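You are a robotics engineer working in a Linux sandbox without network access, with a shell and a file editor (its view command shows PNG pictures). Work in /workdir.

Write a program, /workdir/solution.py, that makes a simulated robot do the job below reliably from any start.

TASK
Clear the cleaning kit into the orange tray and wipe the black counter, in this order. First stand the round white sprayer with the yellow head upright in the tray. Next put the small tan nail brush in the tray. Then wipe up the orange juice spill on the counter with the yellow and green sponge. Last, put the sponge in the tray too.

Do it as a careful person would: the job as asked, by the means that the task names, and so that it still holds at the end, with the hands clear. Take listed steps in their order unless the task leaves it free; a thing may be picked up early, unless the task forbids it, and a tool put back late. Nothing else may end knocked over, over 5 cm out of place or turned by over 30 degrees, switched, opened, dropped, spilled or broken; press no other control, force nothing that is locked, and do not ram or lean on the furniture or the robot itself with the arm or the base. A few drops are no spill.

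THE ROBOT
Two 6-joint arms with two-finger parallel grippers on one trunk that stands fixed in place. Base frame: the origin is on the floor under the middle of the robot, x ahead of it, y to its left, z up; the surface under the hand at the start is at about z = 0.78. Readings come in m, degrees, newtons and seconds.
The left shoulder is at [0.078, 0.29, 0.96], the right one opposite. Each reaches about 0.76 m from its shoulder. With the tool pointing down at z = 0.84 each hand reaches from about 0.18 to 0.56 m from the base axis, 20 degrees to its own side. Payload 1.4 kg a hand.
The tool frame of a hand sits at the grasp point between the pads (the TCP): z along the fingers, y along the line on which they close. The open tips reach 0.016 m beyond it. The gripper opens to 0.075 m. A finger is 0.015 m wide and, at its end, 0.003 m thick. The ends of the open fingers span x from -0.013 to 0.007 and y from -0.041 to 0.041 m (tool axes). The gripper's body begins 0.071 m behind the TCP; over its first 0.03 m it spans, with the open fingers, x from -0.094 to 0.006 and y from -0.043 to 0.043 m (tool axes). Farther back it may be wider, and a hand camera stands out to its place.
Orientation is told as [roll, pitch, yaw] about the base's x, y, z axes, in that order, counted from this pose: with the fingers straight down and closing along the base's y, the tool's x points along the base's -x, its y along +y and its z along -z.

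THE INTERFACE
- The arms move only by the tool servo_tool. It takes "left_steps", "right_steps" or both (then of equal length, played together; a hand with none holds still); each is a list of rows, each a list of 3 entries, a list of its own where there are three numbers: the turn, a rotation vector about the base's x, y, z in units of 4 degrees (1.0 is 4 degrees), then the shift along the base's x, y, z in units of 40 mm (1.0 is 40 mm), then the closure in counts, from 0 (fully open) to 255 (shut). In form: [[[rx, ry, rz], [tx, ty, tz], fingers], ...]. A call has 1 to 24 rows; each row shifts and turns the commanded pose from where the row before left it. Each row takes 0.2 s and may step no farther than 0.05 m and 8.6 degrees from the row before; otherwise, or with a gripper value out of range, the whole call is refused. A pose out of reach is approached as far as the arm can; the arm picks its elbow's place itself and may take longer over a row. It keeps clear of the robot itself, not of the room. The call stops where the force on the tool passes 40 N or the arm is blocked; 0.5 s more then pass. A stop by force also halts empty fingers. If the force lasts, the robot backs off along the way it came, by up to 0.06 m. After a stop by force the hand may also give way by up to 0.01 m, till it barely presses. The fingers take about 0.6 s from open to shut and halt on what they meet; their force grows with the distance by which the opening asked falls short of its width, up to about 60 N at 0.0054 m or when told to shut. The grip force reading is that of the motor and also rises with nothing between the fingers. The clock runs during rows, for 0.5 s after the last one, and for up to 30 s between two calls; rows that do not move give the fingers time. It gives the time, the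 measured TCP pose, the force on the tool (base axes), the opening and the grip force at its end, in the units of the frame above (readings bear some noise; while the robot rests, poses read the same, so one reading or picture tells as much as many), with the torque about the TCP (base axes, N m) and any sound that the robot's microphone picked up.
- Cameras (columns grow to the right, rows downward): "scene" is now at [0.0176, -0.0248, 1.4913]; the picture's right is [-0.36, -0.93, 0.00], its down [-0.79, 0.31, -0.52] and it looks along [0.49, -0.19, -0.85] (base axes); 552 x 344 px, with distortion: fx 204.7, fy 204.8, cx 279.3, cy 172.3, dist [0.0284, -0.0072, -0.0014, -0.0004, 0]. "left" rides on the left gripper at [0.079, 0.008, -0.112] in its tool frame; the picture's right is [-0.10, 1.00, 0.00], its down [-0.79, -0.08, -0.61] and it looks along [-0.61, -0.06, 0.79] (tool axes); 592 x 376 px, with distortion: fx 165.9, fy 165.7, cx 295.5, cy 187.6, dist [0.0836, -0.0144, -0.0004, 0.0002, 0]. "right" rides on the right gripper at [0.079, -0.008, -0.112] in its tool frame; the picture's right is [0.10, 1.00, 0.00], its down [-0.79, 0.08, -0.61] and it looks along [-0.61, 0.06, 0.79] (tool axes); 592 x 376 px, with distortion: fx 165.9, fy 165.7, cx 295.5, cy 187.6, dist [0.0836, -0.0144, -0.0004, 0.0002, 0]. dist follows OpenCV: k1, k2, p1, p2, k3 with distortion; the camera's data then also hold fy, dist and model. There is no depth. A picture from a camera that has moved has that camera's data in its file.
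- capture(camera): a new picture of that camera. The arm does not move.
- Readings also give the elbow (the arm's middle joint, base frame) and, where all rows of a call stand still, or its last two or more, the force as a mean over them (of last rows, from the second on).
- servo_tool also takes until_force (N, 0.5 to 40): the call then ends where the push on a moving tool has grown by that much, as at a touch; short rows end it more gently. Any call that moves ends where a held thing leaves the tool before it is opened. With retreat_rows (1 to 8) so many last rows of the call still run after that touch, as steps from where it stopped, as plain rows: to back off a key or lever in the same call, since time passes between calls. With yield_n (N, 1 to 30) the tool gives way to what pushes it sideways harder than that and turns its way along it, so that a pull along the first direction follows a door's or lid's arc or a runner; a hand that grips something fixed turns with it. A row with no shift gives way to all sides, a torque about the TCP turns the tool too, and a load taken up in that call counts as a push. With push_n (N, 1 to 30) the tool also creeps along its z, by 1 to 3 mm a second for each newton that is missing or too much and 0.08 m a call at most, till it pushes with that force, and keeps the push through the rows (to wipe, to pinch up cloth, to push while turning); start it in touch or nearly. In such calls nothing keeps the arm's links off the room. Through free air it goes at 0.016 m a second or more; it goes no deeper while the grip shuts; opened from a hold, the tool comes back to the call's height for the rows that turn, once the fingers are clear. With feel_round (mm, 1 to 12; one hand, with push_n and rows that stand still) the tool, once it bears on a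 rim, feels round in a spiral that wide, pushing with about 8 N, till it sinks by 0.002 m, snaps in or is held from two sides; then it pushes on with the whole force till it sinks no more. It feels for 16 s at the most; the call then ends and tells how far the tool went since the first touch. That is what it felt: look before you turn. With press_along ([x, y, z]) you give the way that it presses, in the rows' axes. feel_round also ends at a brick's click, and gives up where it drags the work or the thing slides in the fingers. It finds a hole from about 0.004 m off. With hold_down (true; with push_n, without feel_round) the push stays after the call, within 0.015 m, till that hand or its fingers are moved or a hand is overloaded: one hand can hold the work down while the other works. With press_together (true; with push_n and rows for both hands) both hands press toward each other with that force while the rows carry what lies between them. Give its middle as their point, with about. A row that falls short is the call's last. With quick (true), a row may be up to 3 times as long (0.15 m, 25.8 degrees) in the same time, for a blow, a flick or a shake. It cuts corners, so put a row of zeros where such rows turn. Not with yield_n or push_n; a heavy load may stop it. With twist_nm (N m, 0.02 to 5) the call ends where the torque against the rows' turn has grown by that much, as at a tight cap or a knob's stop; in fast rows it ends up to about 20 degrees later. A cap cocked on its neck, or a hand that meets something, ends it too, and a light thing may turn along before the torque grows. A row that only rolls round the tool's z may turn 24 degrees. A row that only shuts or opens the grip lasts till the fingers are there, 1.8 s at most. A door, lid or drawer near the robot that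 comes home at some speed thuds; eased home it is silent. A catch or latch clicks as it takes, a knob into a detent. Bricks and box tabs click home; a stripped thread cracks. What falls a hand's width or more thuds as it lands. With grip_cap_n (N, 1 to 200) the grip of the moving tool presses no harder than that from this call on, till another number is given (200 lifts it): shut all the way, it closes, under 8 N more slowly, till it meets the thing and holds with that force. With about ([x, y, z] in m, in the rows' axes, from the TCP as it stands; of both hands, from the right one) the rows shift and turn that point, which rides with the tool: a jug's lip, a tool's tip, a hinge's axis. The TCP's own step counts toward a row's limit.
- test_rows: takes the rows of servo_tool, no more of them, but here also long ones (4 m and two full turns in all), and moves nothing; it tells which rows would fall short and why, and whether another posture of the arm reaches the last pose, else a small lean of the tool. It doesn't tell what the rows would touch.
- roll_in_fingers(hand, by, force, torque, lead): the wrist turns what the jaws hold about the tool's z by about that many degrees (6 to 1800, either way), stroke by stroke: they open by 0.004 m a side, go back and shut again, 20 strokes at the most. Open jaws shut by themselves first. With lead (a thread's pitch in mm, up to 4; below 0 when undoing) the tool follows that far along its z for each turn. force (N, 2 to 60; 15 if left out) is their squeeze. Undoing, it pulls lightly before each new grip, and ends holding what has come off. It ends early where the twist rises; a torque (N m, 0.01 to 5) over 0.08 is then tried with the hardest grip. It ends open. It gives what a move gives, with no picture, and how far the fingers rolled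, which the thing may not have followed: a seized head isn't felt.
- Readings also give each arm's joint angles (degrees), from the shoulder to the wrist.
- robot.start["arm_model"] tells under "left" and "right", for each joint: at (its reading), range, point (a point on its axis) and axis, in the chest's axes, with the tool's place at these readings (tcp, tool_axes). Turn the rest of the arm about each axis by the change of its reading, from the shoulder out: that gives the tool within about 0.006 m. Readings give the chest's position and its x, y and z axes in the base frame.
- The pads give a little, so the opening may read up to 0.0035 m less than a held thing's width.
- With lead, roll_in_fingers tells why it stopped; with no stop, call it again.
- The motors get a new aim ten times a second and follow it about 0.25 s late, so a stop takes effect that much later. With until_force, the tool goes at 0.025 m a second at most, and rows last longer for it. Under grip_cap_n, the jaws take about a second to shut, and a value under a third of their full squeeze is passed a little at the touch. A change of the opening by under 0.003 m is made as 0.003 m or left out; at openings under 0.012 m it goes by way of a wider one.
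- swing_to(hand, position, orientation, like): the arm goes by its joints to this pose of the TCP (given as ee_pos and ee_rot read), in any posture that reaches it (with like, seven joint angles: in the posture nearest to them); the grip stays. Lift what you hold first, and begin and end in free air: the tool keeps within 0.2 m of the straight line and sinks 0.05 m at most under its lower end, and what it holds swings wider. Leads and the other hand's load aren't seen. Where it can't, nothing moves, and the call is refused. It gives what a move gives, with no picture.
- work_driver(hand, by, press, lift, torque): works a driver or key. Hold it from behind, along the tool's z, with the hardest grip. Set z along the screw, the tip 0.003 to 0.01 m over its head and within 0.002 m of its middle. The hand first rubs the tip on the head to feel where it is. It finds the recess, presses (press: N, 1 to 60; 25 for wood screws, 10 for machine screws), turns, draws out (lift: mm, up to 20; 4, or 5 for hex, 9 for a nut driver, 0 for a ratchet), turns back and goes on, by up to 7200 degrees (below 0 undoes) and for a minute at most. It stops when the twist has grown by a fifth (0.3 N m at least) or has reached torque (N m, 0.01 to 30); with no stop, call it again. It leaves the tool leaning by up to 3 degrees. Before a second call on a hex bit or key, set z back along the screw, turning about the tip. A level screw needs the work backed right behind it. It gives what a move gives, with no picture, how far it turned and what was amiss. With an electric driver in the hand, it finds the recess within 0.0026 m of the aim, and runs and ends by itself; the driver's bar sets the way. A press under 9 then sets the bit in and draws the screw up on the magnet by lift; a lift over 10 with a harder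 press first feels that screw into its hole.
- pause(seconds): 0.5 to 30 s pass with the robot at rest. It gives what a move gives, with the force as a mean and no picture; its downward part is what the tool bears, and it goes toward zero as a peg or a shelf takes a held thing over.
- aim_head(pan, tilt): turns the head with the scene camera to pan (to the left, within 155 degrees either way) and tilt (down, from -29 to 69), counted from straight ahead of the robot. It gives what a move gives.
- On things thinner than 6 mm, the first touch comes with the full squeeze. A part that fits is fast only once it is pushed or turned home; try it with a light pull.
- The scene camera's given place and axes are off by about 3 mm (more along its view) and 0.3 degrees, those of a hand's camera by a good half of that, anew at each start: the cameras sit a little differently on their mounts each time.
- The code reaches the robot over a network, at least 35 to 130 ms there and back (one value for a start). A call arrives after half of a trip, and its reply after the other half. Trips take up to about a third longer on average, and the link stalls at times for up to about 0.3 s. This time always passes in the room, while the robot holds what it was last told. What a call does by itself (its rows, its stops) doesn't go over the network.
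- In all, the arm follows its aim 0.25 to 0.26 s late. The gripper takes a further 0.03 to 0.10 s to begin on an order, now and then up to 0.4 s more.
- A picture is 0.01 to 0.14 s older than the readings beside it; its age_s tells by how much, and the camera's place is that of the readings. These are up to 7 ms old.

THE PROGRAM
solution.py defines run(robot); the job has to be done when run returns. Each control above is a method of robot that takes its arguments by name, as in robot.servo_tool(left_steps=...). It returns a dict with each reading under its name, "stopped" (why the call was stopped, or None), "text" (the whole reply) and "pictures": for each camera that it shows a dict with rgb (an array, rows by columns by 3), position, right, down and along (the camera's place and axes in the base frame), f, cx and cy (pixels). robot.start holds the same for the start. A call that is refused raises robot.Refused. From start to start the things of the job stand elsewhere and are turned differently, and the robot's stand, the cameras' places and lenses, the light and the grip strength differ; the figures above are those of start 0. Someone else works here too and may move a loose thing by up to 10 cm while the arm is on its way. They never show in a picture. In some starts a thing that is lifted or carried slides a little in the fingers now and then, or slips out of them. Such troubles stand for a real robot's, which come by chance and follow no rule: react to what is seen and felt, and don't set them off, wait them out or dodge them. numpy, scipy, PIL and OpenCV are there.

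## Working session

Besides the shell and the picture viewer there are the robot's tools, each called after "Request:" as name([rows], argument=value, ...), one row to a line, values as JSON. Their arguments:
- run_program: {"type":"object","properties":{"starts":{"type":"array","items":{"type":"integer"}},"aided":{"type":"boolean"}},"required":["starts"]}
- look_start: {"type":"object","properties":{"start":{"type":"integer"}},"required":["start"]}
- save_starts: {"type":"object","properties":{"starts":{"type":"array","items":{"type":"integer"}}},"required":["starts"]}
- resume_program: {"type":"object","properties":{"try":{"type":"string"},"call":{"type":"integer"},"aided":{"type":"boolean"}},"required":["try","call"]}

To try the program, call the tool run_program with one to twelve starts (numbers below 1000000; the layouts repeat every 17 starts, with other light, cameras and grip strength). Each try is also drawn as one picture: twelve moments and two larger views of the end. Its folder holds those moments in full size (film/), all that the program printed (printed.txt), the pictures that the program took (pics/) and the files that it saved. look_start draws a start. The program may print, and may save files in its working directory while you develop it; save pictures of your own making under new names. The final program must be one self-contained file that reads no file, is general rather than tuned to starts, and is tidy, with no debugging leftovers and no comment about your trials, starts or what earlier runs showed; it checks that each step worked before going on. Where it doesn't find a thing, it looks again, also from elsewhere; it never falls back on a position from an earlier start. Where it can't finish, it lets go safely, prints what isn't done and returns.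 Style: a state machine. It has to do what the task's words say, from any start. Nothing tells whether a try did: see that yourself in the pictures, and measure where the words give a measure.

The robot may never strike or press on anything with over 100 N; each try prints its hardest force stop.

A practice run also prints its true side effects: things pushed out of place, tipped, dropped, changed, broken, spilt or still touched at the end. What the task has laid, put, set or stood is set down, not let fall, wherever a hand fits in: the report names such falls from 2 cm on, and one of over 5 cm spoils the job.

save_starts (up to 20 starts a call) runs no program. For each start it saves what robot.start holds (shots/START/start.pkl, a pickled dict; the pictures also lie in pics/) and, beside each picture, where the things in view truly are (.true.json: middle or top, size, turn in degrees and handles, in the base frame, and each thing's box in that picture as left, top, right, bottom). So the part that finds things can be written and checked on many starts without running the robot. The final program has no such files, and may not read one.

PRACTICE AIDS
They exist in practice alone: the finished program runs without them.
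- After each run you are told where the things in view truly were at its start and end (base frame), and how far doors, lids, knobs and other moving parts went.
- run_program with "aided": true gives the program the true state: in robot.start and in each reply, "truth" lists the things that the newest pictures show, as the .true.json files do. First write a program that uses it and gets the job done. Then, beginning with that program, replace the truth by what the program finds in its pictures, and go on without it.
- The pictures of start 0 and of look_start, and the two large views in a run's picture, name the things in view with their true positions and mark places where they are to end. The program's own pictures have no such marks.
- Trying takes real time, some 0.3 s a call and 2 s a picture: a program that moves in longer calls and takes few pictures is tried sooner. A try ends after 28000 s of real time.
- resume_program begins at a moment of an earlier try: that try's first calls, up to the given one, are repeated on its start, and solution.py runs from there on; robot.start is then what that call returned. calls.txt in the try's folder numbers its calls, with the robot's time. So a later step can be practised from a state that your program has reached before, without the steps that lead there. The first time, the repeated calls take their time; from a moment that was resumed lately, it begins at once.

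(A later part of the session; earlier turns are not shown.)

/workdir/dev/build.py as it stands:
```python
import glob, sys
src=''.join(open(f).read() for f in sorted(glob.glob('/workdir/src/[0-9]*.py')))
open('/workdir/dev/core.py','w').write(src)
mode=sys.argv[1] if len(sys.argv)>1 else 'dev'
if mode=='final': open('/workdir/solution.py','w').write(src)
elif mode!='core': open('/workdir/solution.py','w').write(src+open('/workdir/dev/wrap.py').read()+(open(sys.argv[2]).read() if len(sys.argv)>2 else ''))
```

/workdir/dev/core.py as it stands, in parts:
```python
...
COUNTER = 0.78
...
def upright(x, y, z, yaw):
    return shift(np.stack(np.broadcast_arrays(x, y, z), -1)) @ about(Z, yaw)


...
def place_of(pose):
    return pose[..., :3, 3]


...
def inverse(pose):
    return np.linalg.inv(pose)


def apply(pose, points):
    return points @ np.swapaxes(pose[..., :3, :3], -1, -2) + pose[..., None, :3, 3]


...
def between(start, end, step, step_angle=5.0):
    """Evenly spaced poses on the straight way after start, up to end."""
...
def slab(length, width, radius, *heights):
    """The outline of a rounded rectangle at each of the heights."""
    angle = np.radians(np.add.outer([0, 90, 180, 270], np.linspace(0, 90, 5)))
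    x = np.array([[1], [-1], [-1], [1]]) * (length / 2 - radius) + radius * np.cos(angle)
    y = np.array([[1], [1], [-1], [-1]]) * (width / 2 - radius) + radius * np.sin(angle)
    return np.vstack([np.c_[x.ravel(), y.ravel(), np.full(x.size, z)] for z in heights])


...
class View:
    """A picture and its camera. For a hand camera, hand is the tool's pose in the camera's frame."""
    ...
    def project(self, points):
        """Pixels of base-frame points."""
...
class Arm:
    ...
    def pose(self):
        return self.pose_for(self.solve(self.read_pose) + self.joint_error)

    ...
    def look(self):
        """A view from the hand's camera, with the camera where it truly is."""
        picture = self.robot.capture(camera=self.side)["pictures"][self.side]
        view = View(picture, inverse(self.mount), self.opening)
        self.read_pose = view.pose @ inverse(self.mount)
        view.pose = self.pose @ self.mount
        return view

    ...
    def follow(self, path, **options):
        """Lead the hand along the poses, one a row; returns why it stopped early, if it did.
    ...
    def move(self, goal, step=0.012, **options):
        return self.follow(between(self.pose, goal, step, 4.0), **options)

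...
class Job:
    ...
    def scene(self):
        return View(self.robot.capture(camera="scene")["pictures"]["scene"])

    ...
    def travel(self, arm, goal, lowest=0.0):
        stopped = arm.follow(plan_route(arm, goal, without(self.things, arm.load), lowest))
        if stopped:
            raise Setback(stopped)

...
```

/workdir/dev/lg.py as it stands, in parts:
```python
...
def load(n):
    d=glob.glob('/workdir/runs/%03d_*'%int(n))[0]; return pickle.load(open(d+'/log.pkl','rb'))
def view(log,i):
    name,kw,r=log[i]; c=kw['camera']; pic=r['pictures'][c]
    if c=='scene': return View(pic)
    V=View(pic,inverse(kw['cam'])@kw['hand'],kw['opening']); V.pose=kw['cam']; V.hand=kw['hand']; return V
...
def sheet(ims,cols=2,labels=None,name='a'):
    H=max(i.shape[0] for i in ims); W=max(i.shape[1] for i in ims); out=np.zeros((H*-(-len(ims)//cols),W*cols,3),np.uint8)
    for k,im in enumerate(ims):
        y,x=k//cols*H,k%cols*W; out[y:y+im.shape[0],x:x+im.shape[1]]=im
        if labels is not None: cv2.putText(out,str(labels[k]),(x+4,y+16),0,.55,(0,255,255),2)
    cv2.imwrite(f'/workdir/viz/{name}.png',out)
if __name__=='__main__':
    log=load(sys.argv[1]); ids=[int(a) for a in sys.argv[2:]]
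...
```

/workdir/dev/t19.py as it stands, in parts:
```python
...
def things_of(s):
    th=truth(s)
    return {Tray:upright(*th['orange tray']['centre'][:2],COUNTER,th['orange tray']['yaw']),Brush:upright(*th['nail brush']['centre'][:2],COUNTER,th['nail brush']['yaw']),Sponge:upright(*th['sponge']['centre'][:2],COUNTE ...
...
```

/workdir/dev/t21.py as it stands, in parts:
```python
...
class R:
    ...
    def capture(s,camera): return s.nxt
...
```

View /workdir/viz/a.png

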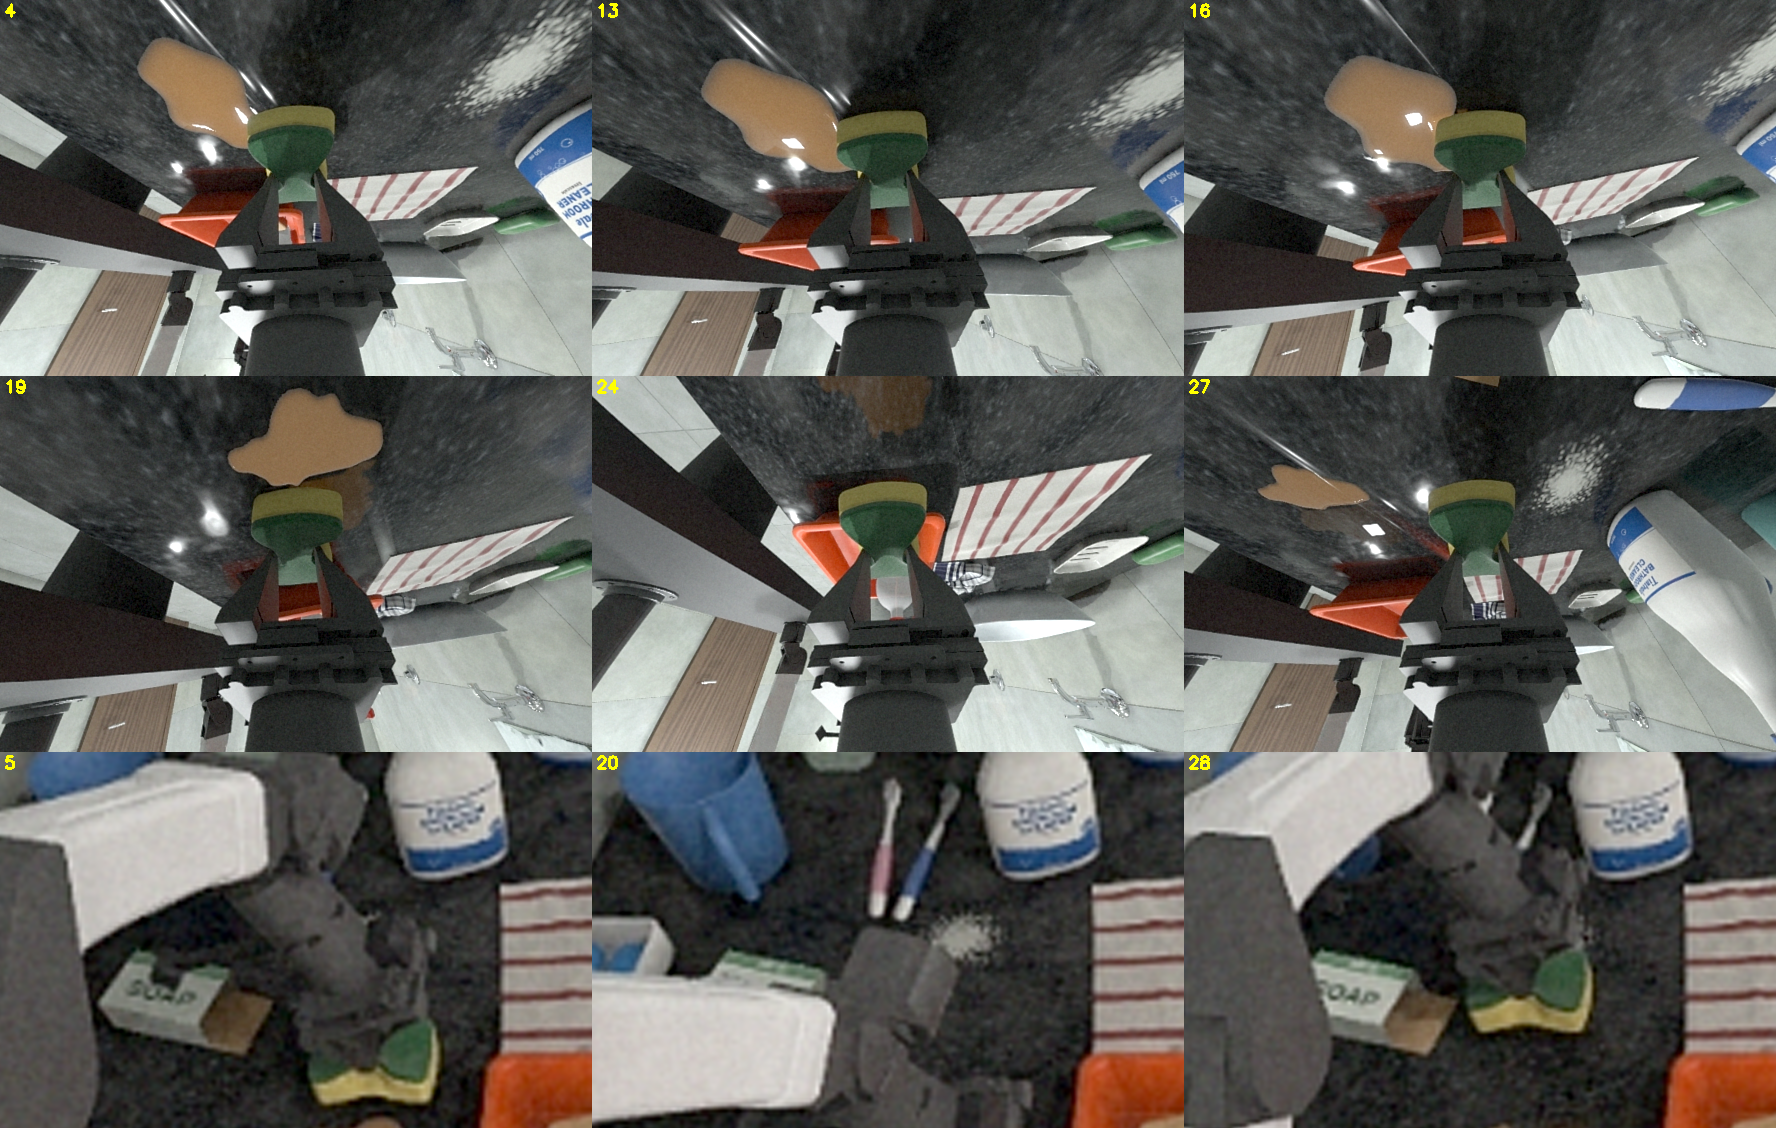

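```bash
cd /workdir; cat >> dev/lg.py <<'E'
def top(log,i,c=(.42,.22),half=.14,px=.0008,gain=150.,gamma=.7,V=None):
    V=V or view(log,i); name,kw,r=log[i]; im=r['pictures'][kw['camera']]['rgb'][:,:,::-1]
    a=np.arange(half,-half,-px); Yy,Xx=np.meshgrid(a+c[1],a+c[0]); P=np.stack([Xx,Yy,Xx*0+COUNTER],-1)
    u=V.project(P.reshape(-1,3)).reshape(*Xx.shape,2).astype(np.float32)
    o=cv2.remap(im,u[...,0],u[...,1],cv2.INTER_CUBIC); o=(255*np.clip(o/gain,0,1)**gamma).astype(np.uint8)
    for x in np.arange(-1,1,.05):
        for y in np.arange(-1,1,.05):
            cv2.circle(o,(int(round((c[1]+half-y)/px)),int(round((c[0]+half-x)/px))),1,(0,255,0) if round(x*20)%2 or round(y*20)%2 else (0,0,255),-1)
    return o
E
python3 - <<'E'
s=open('/workdir/dev/lg.py').read(); a=s.index("if __name__"); b=s.index("def top"); open('/workdir/dev/lg.py','w').write(s[:a]+s[b:]+s[a:b])
E
python3 - <<'E'
import sys; sys.path.insert(0,'dev')
from lg import *
log=load(7); l6=load(6)
ids=[4,16,19,22,24,27,25,28]
sheet([top(l6,67)]+[top(log,i) for i in ids],5,['before']+ids)
E
```

```text
(no output)
```

View /workdir/viz/a.png

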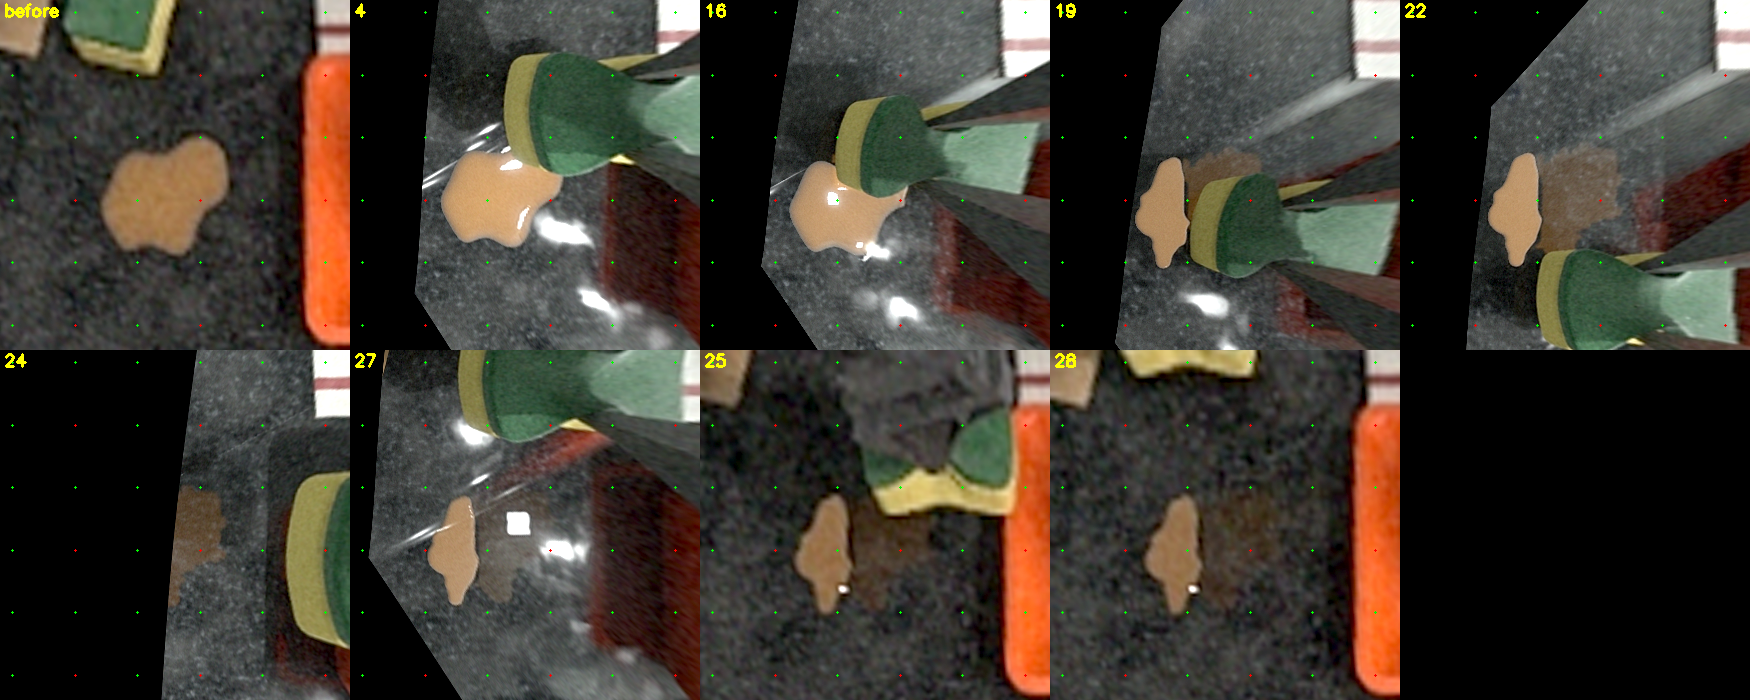

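```bash
cd /workdir; cat > dev/t22.py <<'E'
from lg import *
from t19 import things_of
ims=[]
for s in range(17):
    d=pickle.load(open(f'shots/{s}/start.pkl','rb')); T=things_of(s); c=place_of(T[Tray]); row=[]
    best=None
    for cam in('scene','left'):
        log=[('c',{'camera':cam},d)]; V=View(d['pictures'][cam]); o=top(log,0,(.48,.24),.24,.002,V=V)
        for sh in(Tray,Brush,Sponge):
            P=apply(T[sh],slab(*( (.276,.213,.02) if sh is Tray else (*sh.size[:2],.003)),0))
            cv2.polylines(o,[np.round(np.c_[(.48-P[:,1])/.002,(.72-P[:,0])/.002]).astype(np.int32)],True,(255,255,0),1)
        ims.append(o)
sheet(ims,8,[k//2 for k in range(34)])
E
python3 dev/t22.py
cat > dev/x2.py <<'E'
from numpy import array
def setup(robot):
    robot.start['pictures']={'left':robot.capture(camera='left')['pictures']['left'],'right':robot.capture(camera='right')['pictures']['right']}
    J=Job(robot); A=J.left
    A.joint_error,A.base_error=array([-0.3234,0.16,-0.136,-6.4962,-1.05,-2.6057]),array([-0.0272,0.0104,-0.0022])
    A.held=array([[0.9393,-0.,-0.3431,0.0084],[-0.0004,-1.,-0.001,0.],[-0.3431,0.0011,-0.9393,0.0296],[0,0,0,1.]]); A.load=Sponge; A.closure=139
    J.things={Tray:upright(.3745,-.0314,.78,90),Sprayer:upright(.4045,-.0914,.784,30),Brush:upright(.4145,.0186,.784,105)}
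    return J,A,inverse(A.held)
@_wrapped
def run(robot):
    J,A,G=setup(robot)
    T=lambda x,y,z:upright(x,y,.78+z,-90)@G
    def chain(pts,step=.015):
        out=[A.pose]
        for p in pts: out+=list(between(out[-1],T(*p),step))
        A.follow(out[1:]); print(place_of(A.pose@A.held))
    def check():
        chain([(*place_of(A.pose@A.held)[:2],.04),(.53,.23,.04)],.025); A.look(); J.scene()
    J.travel(A,T(.46,.205,.03)); A.move(T(.46,.205,.015))
    chain([(.46,.205,-.008),(.32,.205,-.008),(.32,.205,.02)]); check()
    for t in(5,10,30):
        robot.pause(seconds=t); A.look(); J.scene()
    J.travel(A,T(.46,.255,.03)); A.move(T(.46,.255,.015))
    chain([(.46,.255,-.008),(.32,.255,-.008),(.49,.255,-.008),(.49,.255,.02)]); check()
    J.travel(A,T(.46,.21,.03)); A.move(T(.46,.21,.015))
    chain([(.46,.21,-.008),(.32,.21,-.008),(.49,.21,-.008),(.49,.26,-.008),(.32,.26,-.008),(.49,.26,-.008),(.49,.26,.02)]); check()
    robot.pause(seconds=10); A.look(); J.scene()
E
python3 dev/build.py dev dev/x2.py
```

```text
(no output)
```

View /workdir/viz/a.png

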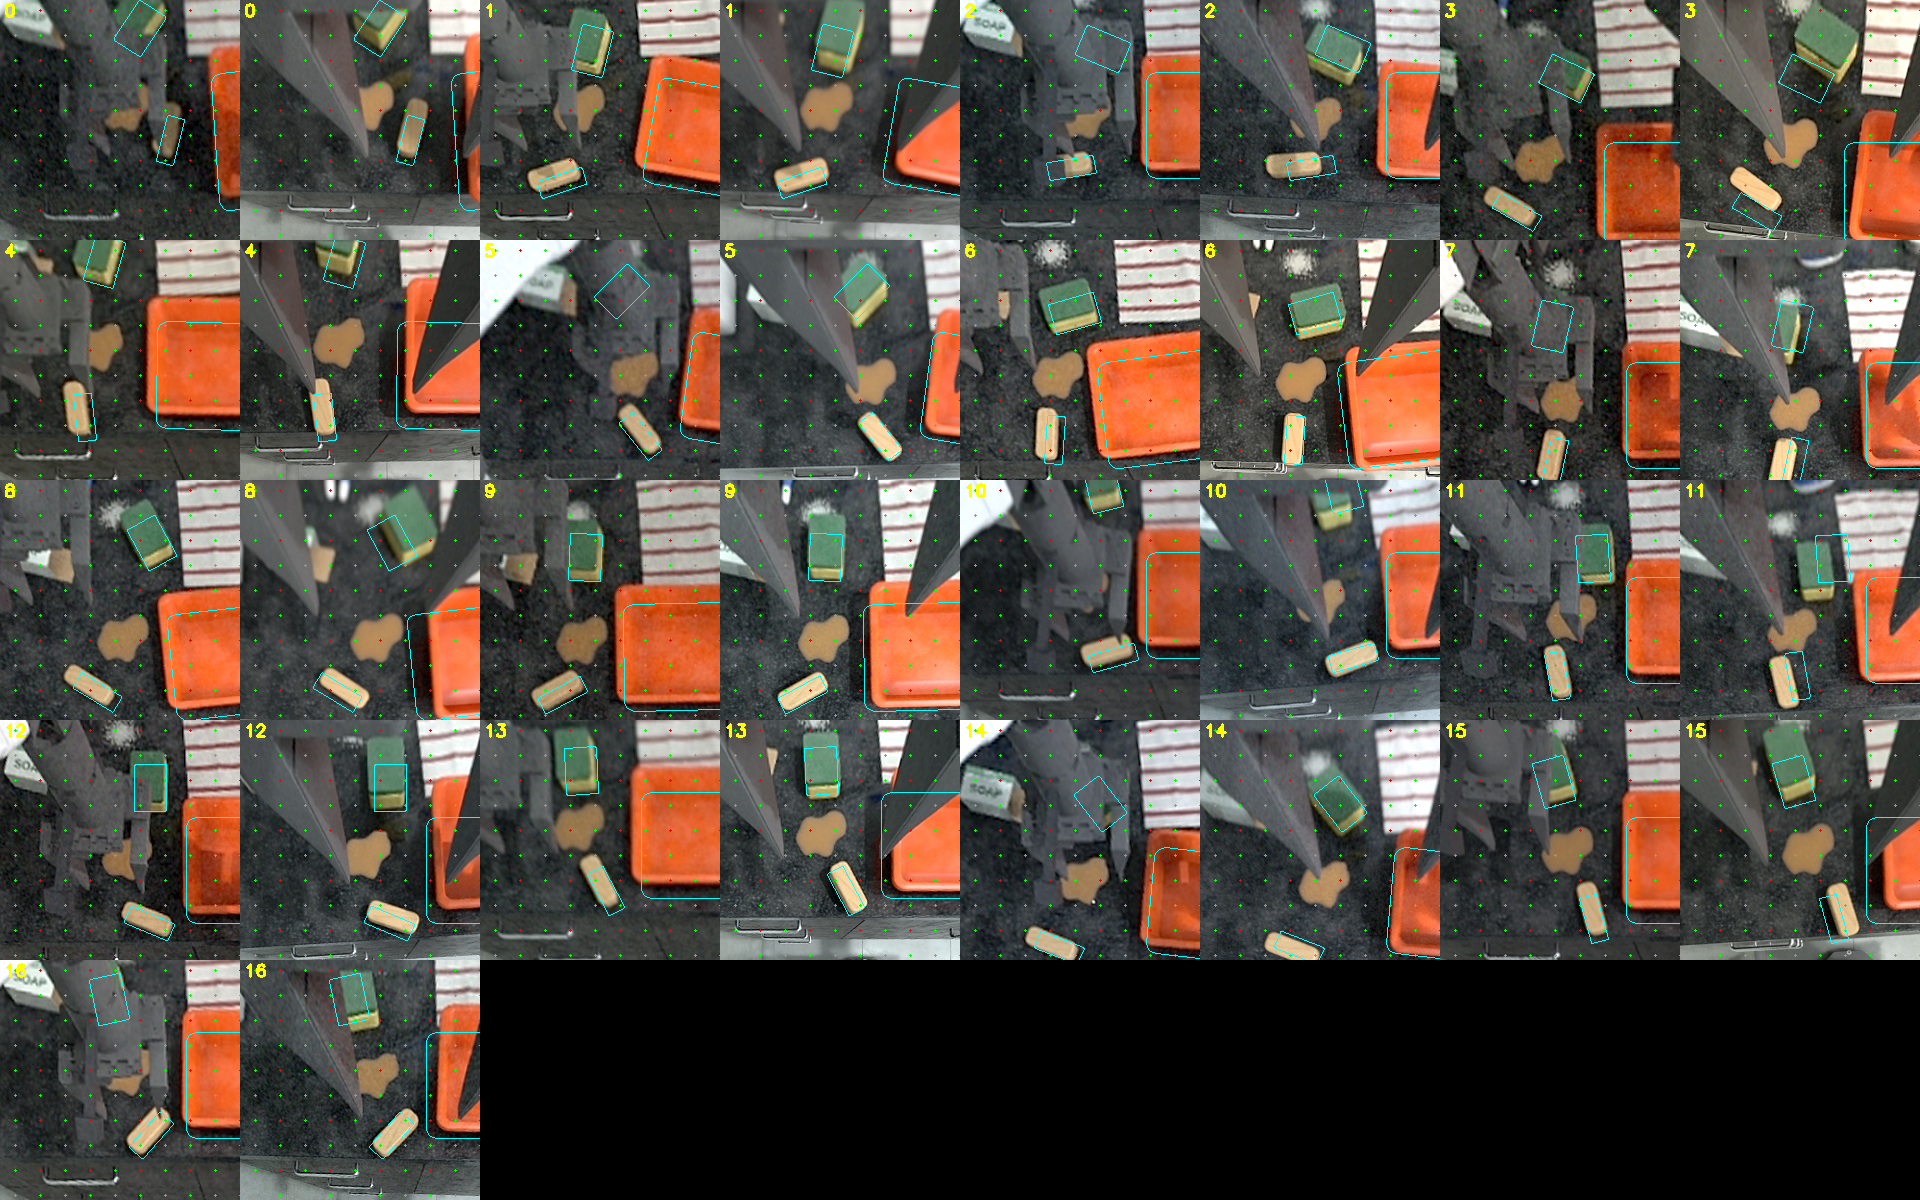

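Request:
resume_program(try="runs/006_start7", call=79)

```text
start 7: the program ran to its end; ended at 206 s after 35 calls; force stops 0; side effects: sponge is still touched; picture: runs/008_start7/film.png
truly, at the start (base frame, m): water sprayer middle [0.36, -0.27, 0.851], turned -90.0 degrees; tray top [0.37, -0.03, 0.784], turned -90.0 degrees; nail brush middle [0.277, 0.25, 0.797], turned 168.0 degrees; sponge middle [0.548, 0.256, 0.796]; red trigger middle [0.36, -0.231, 0.924], turned to -0.0 degrees (shut 0.0, open 20.0); yellow spray head middle [0.36, -0.254, 0.88], turned -90.0 degrees; orange tray middle [0.37, -0.03, 0.809], turned -90.0 degrees; checked cloth middle [0.578, -0.184, 0.792], its own corners [[0.625, -0.123, 0.781], [0.501, -0.095, 0.781], [0.506, -0.281, 0.781], [0.618, -0.243, 0.781]], 52% lying open; empty soap carton middle [0.556, 0.384, 0.797], turned -104.0 degrees; red-striped cloth middle [0.615, 0.015, 0.781], its own corners [[0.504, 0.104, 0.782], [0.515, -0.089, 0.782], [0.725, -0.07, 0.781], [0.712, 0.12, 0.782]], 97% lying open
truly, at the end (base frame, m): water sprayer middle [0.4, -0.093, 0.855], turned -150.0 degrees; tray top [0.37, -0.03, 0.784], turned -90.0 degrees; nail brush middle [0.414, 0.013, 0.801], turned 105.0 degrees; sponge middle [0.519, 0.235, 0.839]; empty soap carton middle [0.556, 0.384, 0.797], turned -104.0 degrees; bathroom cleaner middle [0.755, 0.17, 0.915], turned -70.0 degrees; red-striped cloth middle [0.615, 0.015, 0.781], its own corners [[0.504, 0.104, 0.782], [0.515, -0.089, 0.782], [0.725, -0.07, 0.781], [0.712, 0.12, 0.782]], 97% lying open; toothbrush middle [0.76, 0.29, 0.788], turned -8.0 degrees; bathroom cleaner trigger middle [0.743, 0.204, 1.005], turned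 to -0.0 degrees (shut 0.0, open 20.0); toothbrush middle [0.765, 0.335, 0.788], turned 5.0 degrees; top counter drawer middle [0.454, 0.365, 0.63], slid to 0.0 (shut 0.0, open 0.42); orange tray middle [0.37, -0.03, 0.809], turned -90.0 degrees; red trigger middle [0.434, -0.073, 0.928], turned to -0.0 degrees (shut 0.0, open 20.0); laundry capsule middle [0.601, 0.534, 0.794], turned -4.0 degrees; blue bath jug middle [0.73, 0.468, 0.84], turned -150.0 degrees; capsule box middle [0.57, 0.555, 0.8], turned -90.0 degrees
truly, parts that move: red trigger turns from 0 (shut) to 20 (open) degrees: -0 at the start, -0 to -0 on the way, -0 at the end; top counter drawer slides from 0 (shut) to 420 (open) mm: 0 at the start, 0 to 0 on the way, 0 at the end; bathroom cleaner trigger turns from 0 (shut) to 20 (open) degrees: -0 at the start, -0 to -0 on the way, -0 at the end
9.5 servo l x11  [0.5184, 0.217, 0.86] [5.9, -21.4, 89.5] [0.8, 0.1, 0.8] 0.0338 5.9  ['left hand out of reach, approached as far as the arm can: row 11 (row 11: joint 4 at its end (1 is at the shoulder); short by 0.012 m and 0.0 degrees)']
[0.5162 0.2228 0.8238]
  #7 capture left
  #8 capture scene
  #9 t125.4 pause l x0 {'seconds': 5} [0.5218, 0.2169, 0.859] [5.1, -21.2, 89.8] [7.9, -2.2, 0.8] 0.0338 5.9  
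  #10 capture left
  #11 capture scene
  #12 t136.2 pause l x0 {'seconds': 10} [0.5215, 0.2173, 0.8588] [5.2, -21.2, 89.8] [5.9, -2.1, 0.5] 0.0338 6.4  
  #13 capture left
  #14 capture scene
  #15 t167.0 pause l x0 {'seconds': 30} [0.5209, 0.2181, 0.8586] [5.3, -21.3, 89.8] [3.5, -1.0, 1.4] 0.0338 5.6  
  #16 capture left
  #17 capture scene
  #18 t169.5 servo l x8  [0.4538, 0.2495, 0.8375] [7.4, -22.4, 89.2] [-1.4, -0.4, -2.6] 0.0338 5.5  
  #19 t170.3 servo l x1  [0.4678, 0.2467, 0.8395] [4.1, -22.1, 90.3] [2.9, -0.5, -0.8] 0.0338 5.8  
  #20 t175.7 servo l x24  [0.4709, 0.2486, 0.8172] [6.4, -22.7, 89.6] [-12.5, 1.8, 3.9] 0.0338 6.3  
  #21 t176.9 servo l x3  [0.4912, 0.2479, 0.8314] [5.7, -22.6, 90.1] [-1.6, -0.2, -0.7] 0.0338 6.2  
[0.4894 0.2556 0.7953]
  #22 t178.2 servo l x3  [0.524, 0.2352, 0.8635] [5.2, -22.4, 90.3] [5.6, -0.8, 1.3] 0.0338 5.2  ['left hand out of reach, approached as far as the arm can: row 3 (row 3: joint 4 at its end (1 is at the shoulder); short by 0.011 m and 0.0 degrees)']
[0.5223 0.2425 0.8275]
  #23 capture left
  #24 capture scene
  #25 t180.4 servo l x7  [0.452, 0.2077, 0.8328] [7.8, -23.7, 88.5] [-3.4, 1.6, -3.3] 0.0338 6.1  
  #26 t181.2 servo l x1  [0.4686, 0.2034, 0.8383] [3.9, -22.7, 90.5] [-0.5, -0.5, -0.4] 0.0338 5.5  
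  #27 t186.6 servo l x24  [0.4749, 0.2, 0.8195] [5.0, -22.4, 90.2] [-10.4, 2.7, 1.8] 0.0338 5.5  
  #28 t192.0 servo l x24  [0.4159, 0.2496, 0.8177] [6.1, -22.1, 89.7] [-7.1, -0.7, 3.1] 0.0338 6.1  
  #29 t194.0 servo l x7  [0.4908, 0.2473, 0.8326] [5.8, -21.8, 90.1] [-1.2, 0.1, -2.0] 0.0338 5.8  
[0.489  0.2546 0.7966]
  #30 t195.2 servo l x3  [0.5226, 0.2329, 0.8631] [5.6, -22.2, 90.2] [-3.8, 1.6, -0.1] 0.0338 6.1  ['left hand out of reach, approached as far as the arm can: row 3 (row 3: joint 4 at its end (1 is at the shoulder); short by 0.012 m and 0.0 degrees)']
[0.5207 0.24   0.827 ]
  #31 capture left
  #32 capture scene
  #33 t206.0 pause l x0 {'seconds': 10} [0.5261, 0.2318, 0.8635] [4.7, -22.1, 90.5] [6.1, -1.6, 0.9] 0.0338 5.6  
  #34 capture left
  #35 capture scene
cpu 1.002363709
```

```bash
cd /workdir; head -12 runs/008_start7/printed.txt | cut -c1-200; python3 - <<'E'
import sys; sys.path.insert(0,'dev')
from lg import *
log=load(8)
ids=[7,10,13,16,23,31,34]
sheet([top(log,i,px=.0011) for i in ids]+[top(log,i+1,px=.0011,gain=90.) for i in ids],7,ids+[i+1 for i in ids])
E
```

```text
  #1 capture left
  #2 capture right
  #3 t112.1 servo l x21  [0.4663, 0.2015, 0.8571] [5.8, -23.8, 89.7] [-3.8, 1.3, 0.0] 0.0338 5.8  
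  #4 t113.3 servo l x3  [0.466, 0.2011, 0.836] [4.3, -23.4, 90.3] [1.1, -1.1, 0.9] 0.0338 5.5  
  #5 t116.7 servo l x14  [0.32, 0.2078, 0.8269] [5.9, -24.8, 90.0] [0.5, 0.4, -2.3] 0.0338 6.4  
[0.3152 0.2085 0.7895]
  #6 t119.5 servo l x11  [0.5184, 0.217, 0.86] [5.9, -21.4, 89.5] [0.8, 0.1, 0.8] 0.0338 5.9  ['left hand out of reach, approached as far as the arm can: row 11 (row 11: joint 4 at its end (1 is at th
[0.5162 0.2228 0.8238]
  #7 capture left
  #8 capture scene
  #9 t125.4 pause l x0 {'seconds': 5} [0.5218, 0.2169, 0.859] [5.1, -21.2, 89.8] [7.9, -2.2, 0.8] 0.0338 5.9  
  #10 capture left
```

View /workdir/viz/a.png

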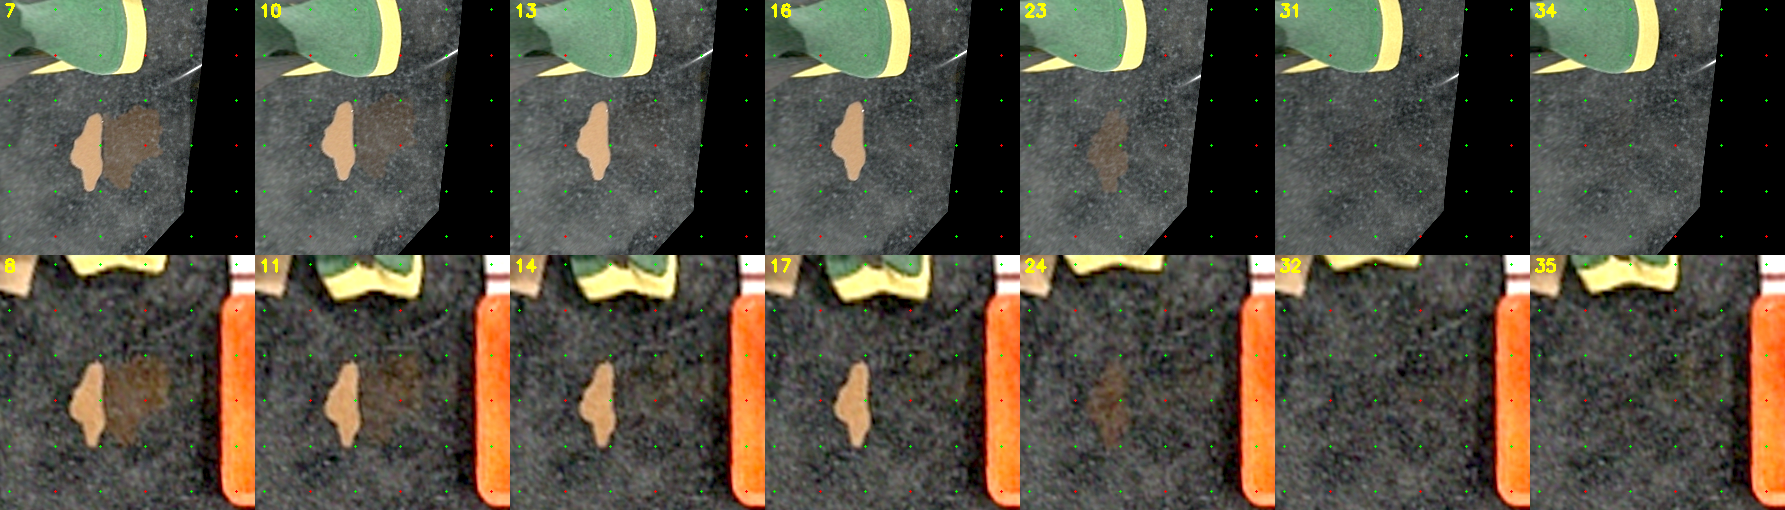

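```bash
cd /workdir; ls; wc -l src/* dev/*.py; cat src/10_geometry.py src/20_shapes.py
```

```text
dev
pics
runs
shots
solution.py
src
start0
viz
   147 src/10_geometry.py
   117 src/20_shapes.py
   258 src/30_vision.py
   171 src/40_arm.py
   141 src/50_plans.py
   133 src/60_job.py
    61 dev/base0.py
     6 dev/build.py
    34 dev/cam.py
   967 dev/core.py
    31 dev/kin.py
    40 dev/lg.py
    84 dev/per.py
    21 dev/t1.py
    35 dev/t10.py
    12 dev/t11.py
    56 dev/t12.py
    16 dev/t13.py
    12 dev/t14.py
    22 dev/t15.py
    44 dev/t16.py
    54 dev/t17.py
    26 dev/t18.py
    24 dev/t19.py
    16 dev/t2.py
     9 dev/t20.py
    18 dev/t21.py
    13 dev/t22.py
    51 dev/t3.py
    17 dev/t4.py
    32 dev/t5.py
    11 dev/t6.py
    27 dev/t7.py
    13 dev/t8.py
    13 dev/t9.py
    57 dev/wrap.py
    13 dev/x1.py
    27 dev/x2.py
  2829 total
"""Clear the cleaning kit into the orange tray and wipe the juice off the counter.

A state machine (class Job) does the four steps in order and looks at the result of each.
Things are found by fitting their outlines in the pictures. The tray also serves as the target
against which the arms' joint readings are calibrated. Lengths are in metres, angles in degrees,
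and a pose is a 4 x 4 matrix in the base frame; most functions also take stacks of poses.
"""
import itertools

import cv2
import numpy as np
from scipy.ndimage import gaussian_filter1d, map_coordinates
from scipy.spatial.transform import Rotation

COUNTER = 0.78
X, Y, Z = np.eye(3)


class Setback(Exception):
    """A step did not go as planned and has to be tried again."""


# ---------------------------------------------------------------- geometry

def unit(v):
    return v / (np.linalg.norm(v, axis=-1, keepdims=True) + 1e-12)


def wrap(angle, period=360.0):
    return (angle + period / 2) % period - period / 2


def shift(offset):
    offset = np.asarray(offset, float)
    pose = np.tile(np.eye(4), offset.shape[:-1] + (1, 1))
    pose[..., :3, 3] = offset
    return pose


def turn(rotvec):
    rotvec = np.asarray(rotvec, float)
    pose = np.tile(np.eye(4), rotvec.shape[:-1] + (1, 1))
    matrices = Rotation.from_rotvec(rotvec.reshape(-1, 3), degrees=True).as_matrix()
    pose[..., :3, :3] = matrices.reshape(rotvec.shape[:-1] + (3, 3))
    return pose


def about(axis, angle):
    return turn(np.multiply.outer(angle, axis))


def upright(x, y, z, yaw):
    return shift(np.stack(np.broadcast_arrays(x, y, z), -1)) @ about(Z, yaw)


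def tool_turn(heading, lean=0.0, roll=0.0):
    """Fingers down, their tips swung toward the heading by lean, the camera behind them."""
    return about(Z, heading) @ about(X, roll) @ about(Y, 180.0 - np.asarray(lean))


def place_of(pose):
    return pose[..., :3, 3]


def yaw_of(pose):
    return np.degrees(np.arctan2(pose[..., 1, 0], pose[..., 0, 0]))


def tilt_of(pose):
    return np.degrees(np.arccos(np.clip(pose[..., 2, 2], -1, 1)))


def inverse(pose):
    return np.linalg.inv(pose)


def apply(pose, points):
    return points @ np.swapaxes(pose[..., :3, :3], -1, -2) + pose[..., None, :3, 3]


def difference(start, end):
    """The rotation vector and the shift that lead from one pose to another."""
    rotation = Rotation.from_matrix(end[:3, :3] @ start[:3, :3].T)
    return rotation.as_rotvec(degrees=True), place_of(end) - place_of(start)


def displaced(pose, rotvec, offset):
    """The pose turned about its own origin and shifted, both in the base's axes."""
    return shift(place_of(pose) + offset) @ turn(rotvec) @ shift(-place_of(pose)) @ pose


def between(start, end, step, step_angle=5.0):
    """Evenly spaced poses on the straight way after start, up to end."""
    rotvec, offset = difference(start, end)
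    count = int(max(1, np.ceil(np.linalg.norm(offset) / step),
                    np.ceil(np.linalg.norm(rotvec) / step_angle)))
    share = np.arange(1, count + 1)[:, None] / count
    return displaced(start, share * rotvec, share * offset)


def grid(*ranges):
    """All combinations of the ranges, as one array for each."""
    return np.array(list(itertools.product(*ranges)), float).T


def corners(xs, ys, zs):
    return grid(xs, ys, zs).T


def slab(length, width, radius, *heights):
    """The outline of a rounded rectangle at each of the heights."""
    angle = np.radians(np.add.outer([0, 90, 180, 270], np.linspace(0, 90, 5)))
    x = np.array([[1], [-1], [-1], [1]]) * (length / 2 - radius) + radius * np.cos(angle)
    y = np.array([[1], [1], [-1], [-1]]) * (width / 2 - radius) + radius * np.sin(angle)
    return np.vstack([np.c_[x.ravel(), y.ravel(), np.full(x.size, z)] for z in heights])


def lathe(*profile):
    """Rings round the z axis, each given as (radius, height)."""
    angle = np.linspace(0, 2 * np.pi, 20, endpoint=False)
    return np.vstack([np.c_[r * np.cos(angle), r * np.sin(angle), np.full(20, z)]
                      for r, z in profile])


def box_distance(points, low, high):
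    """Signed distance of points from an axis-parallel box."""
    out = np.maximum(np.subtract(low, points), np.subtract(points, high))
    return np.linalg.norm(np.maximum(out, 0), axis=-1) + np.minimum(out.max(-1), 0)


def robust_fit(residuals, spread, scales, start=None):
    """Parameters, expected within spread of zero, that bring most residuals (pixels) to zero."""
    spread = np.asarray(spread, float)
    x = np.zeros(len(spread)) if start is None else start / spread
    steps = np.eye(len(x)) * 1e-3
    for scale in scales:
        for _ in range(6):
            r = residuals(x * spread)
            slope = np.stack([(residuals((x + s) * spread) - r) * 1e3 for s in steps], 1)
            weighted = slope.T * (0.5 / (1 + (r / scale) ** 2) ** 2)
            change = np.linalg.solve(weighted @ slope + np.eye(len(x)), -weighted @ r - x)
            x = x + change
            if np.abs(change).max() < 0.003:
                break
    return x * spread, residuals(x * spread)


# ---------------------------------------------------------------- shapes
# A thing's frame lies in the middle of its underside, x along its length (or its nozzle).
# "parts" gives, for each colour, the convex solids that make up its outline.

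class Tray:
    name = "tray"
    floor, rim = 0.004, 0.058
    half_floor = np.array([0.112, 0.080])
    parts = {"orange": [
        np.vstack([slab(0.276, 0.213, 0.021, 0.0485, 0.0535), slab(0.265, 0.202, 0.016, rim)]),
        np.vstack([slab(0.222, 0.163, 0.011, 0.0005), slab(0.260, 0.194, 0.011, 0.052)])]}

    @classmethod
    def distance(cls, points):
        """Signed distance from the walls and the rim."""
        height = points[..., 2]
        out = box_distance(points[..., :2], -cls.half_floor, cls.half_floor)
        flare = 0.014 * np.clip(height / 0.05, 0, 1)
        wall = np.maximum(np.maximum(flare - out, out - flare - 0.005), height - cls.rim)
        lip = box_distance(np.stack([out, height], -1), [0.014, 0.048], [0.027, cls.rim])
        return np.minimum(wall, lip)


class Block:
    """A flat, box-like thing that is taken across its width."""
    approach = shift([0, 0, -0.07])

    @classmethod
    def distance(cls, points):
        return box_distance(points, cls.size * [-0.5, -0.5, 0], cls.size * [0.5, 0.5, 1])

    @classmethod
    def skin(cls):
        return corners(np.linspace(-0.5, 0.5, 7), (-0.5, 0, 0.5), (0, 1)) * cls.size


class Brush(Block):
    name = "nail brush"
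    size = np.array([0.095, 0.036, 0.034])
    grip_opening = 0.0
    approach_opening, release_opening, fingertips_at = 0.062, 0.048, 0.008
    parts = {"tan": [np.vstack([slab(0.0946, 0.0356, 0.012, 0.018, 0.0295),
                                slab(0.0866, 0.0276, 0.008, 0.034)])]}


class Sponge(Block):
    name = "sponge"
    size = np.array([0.094, 0.064, 0.032])
    grip_opening = 0.034
    approach_opening, release_opening, fingertips_at = 0.075, 0.072, 0.010
    parts = {"sponge": [slab(0.0905, 0.062, 0.003, 0.002, 0.0295)]}


class Sprayer:
    name = "sprayer"
    grip_opening = 0.0
    approach_opening, release_opening = 0.06, 0.05
    approach = shift([0.04, 0, -0.045])
    profile = ((0.036, 0), (0.040, 0.015), (0.044, 0.05), (0.0435, 0.065), (0.040, 0.08),
               (0.032, 0.097), (0.021, 0.109), (0.013, 0.114))
    head = np.array([[x, y, z] for y in (-0.0075, 0.0075) for x, z in (
        (-0.023, 0.163), (-0.022, 0.175), (-0.003, 0.189), (0.047, 0.188), (0.047, 0.174),
        (0.005, 0.164))])
    parts = {"yellow": [head, lathe((0.0098, 0.143), (0.0098, 0.166))],
             "white": [lathe(*profile), lathe((0.013, 0.11), (0.013, 0.125))]}

    @classmethod
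    def distance(cls, points):
        off_axis = np.linalg.norm(points[..., :2], axis=-1)
        along = points[..., 2] - np.clip(points[..., 2], 0.02, 0.07)
        return np.min([np.hypot(off_axis, along) - 0.045,
                       box_distance(points, [-0.016, -0.016, 0.11], [0.016, 0.016, 0.145]),
                       box_distance(points, [-0.024, -0.01, 0.143], [0.058, 0.01, 0.19]),
                       box_distance(points, [0.025, -0.006, 0.112], [0.066, 0.006, 0.17])], 0)

    @classmethod
    def skin(cls):
        return np.vstack([lathe(*cls.profile[:6]), cls.head, [[0.066, 0, 0.114], [0.058, 0, 0.18]]])


class Gripper:
    """The hand's shape in its tool frame."""
    widest = 0.075
    # Cross-sections of a finger: z, x of its back and front edges, thickness.
    finger = np.array([[0.016, -0.008, 0.007, 0.003], [-0.005, -0.022, 0.008, 0.007],
                       [-0.045, -0.051, 0.011, 0.018], [-0.066, -0.060, 0.010, 0.024]])

    @classmethod
    def solids(cls, opening):
        """The convex solids that hide part of the hand camera's picture."""
        half = opening / 2
        solids = [corners((-0.094, 0.006), (-0.048, 0.048), (-0.085, -0.06)),
                  corners((-0.075, -0.014), (-0.03, 0.03), (-0.18, -0.07)),
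                  corners((-0.094, 0.01), (-half - 0.024, half + 0.024), (-0.07, -0.06))]
        for side in (-1, 1):
            solids.append(np.vstack([corners((back, front), (side * half, side * (half + t)), (z,))
                                     for z, back, front, t in cls.finger]))
        return solids

    @classmethod
    def fingers(cls, opening):
        depth = np.linspace(-0.016, 0.056, 10)
        back, front, thick = (np.interp(depth, -cls.finger[:, 0], cls.finger[:, k]) for k in (1, 2, 3))
        return np.vstack([corners((b, (b + f) / 2, f), side * (opening / 2 + np.array([0, t])), (-d,))
                          for d, b, f, t in zip(depth, back, front, thick) for side in (-1, 1)])

    @classmethod
    def body(cls, opening):
        half = max(0.048, opening / 2 + 0.024)
        return np.vstack([
            corners(np.linspace(-0.094, 0.01, 6), np.linspace(-half, half, 7), (-0.058,)),
            corners((-0.094, -0.044, 0.006), (-0.045, 0, 0.045), (-0.08, -0.10)),
            corners((-0.074, -0.014), (-0.025, 0.025), (-0.125, -0.15)),
            corners((0.02, 0.045), (-0.012, 0.012), (-0.116,)),
            corners((0.071, 0.086, 0.101), (-0.021, 0.021), (-0.136, -0.107))])
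```

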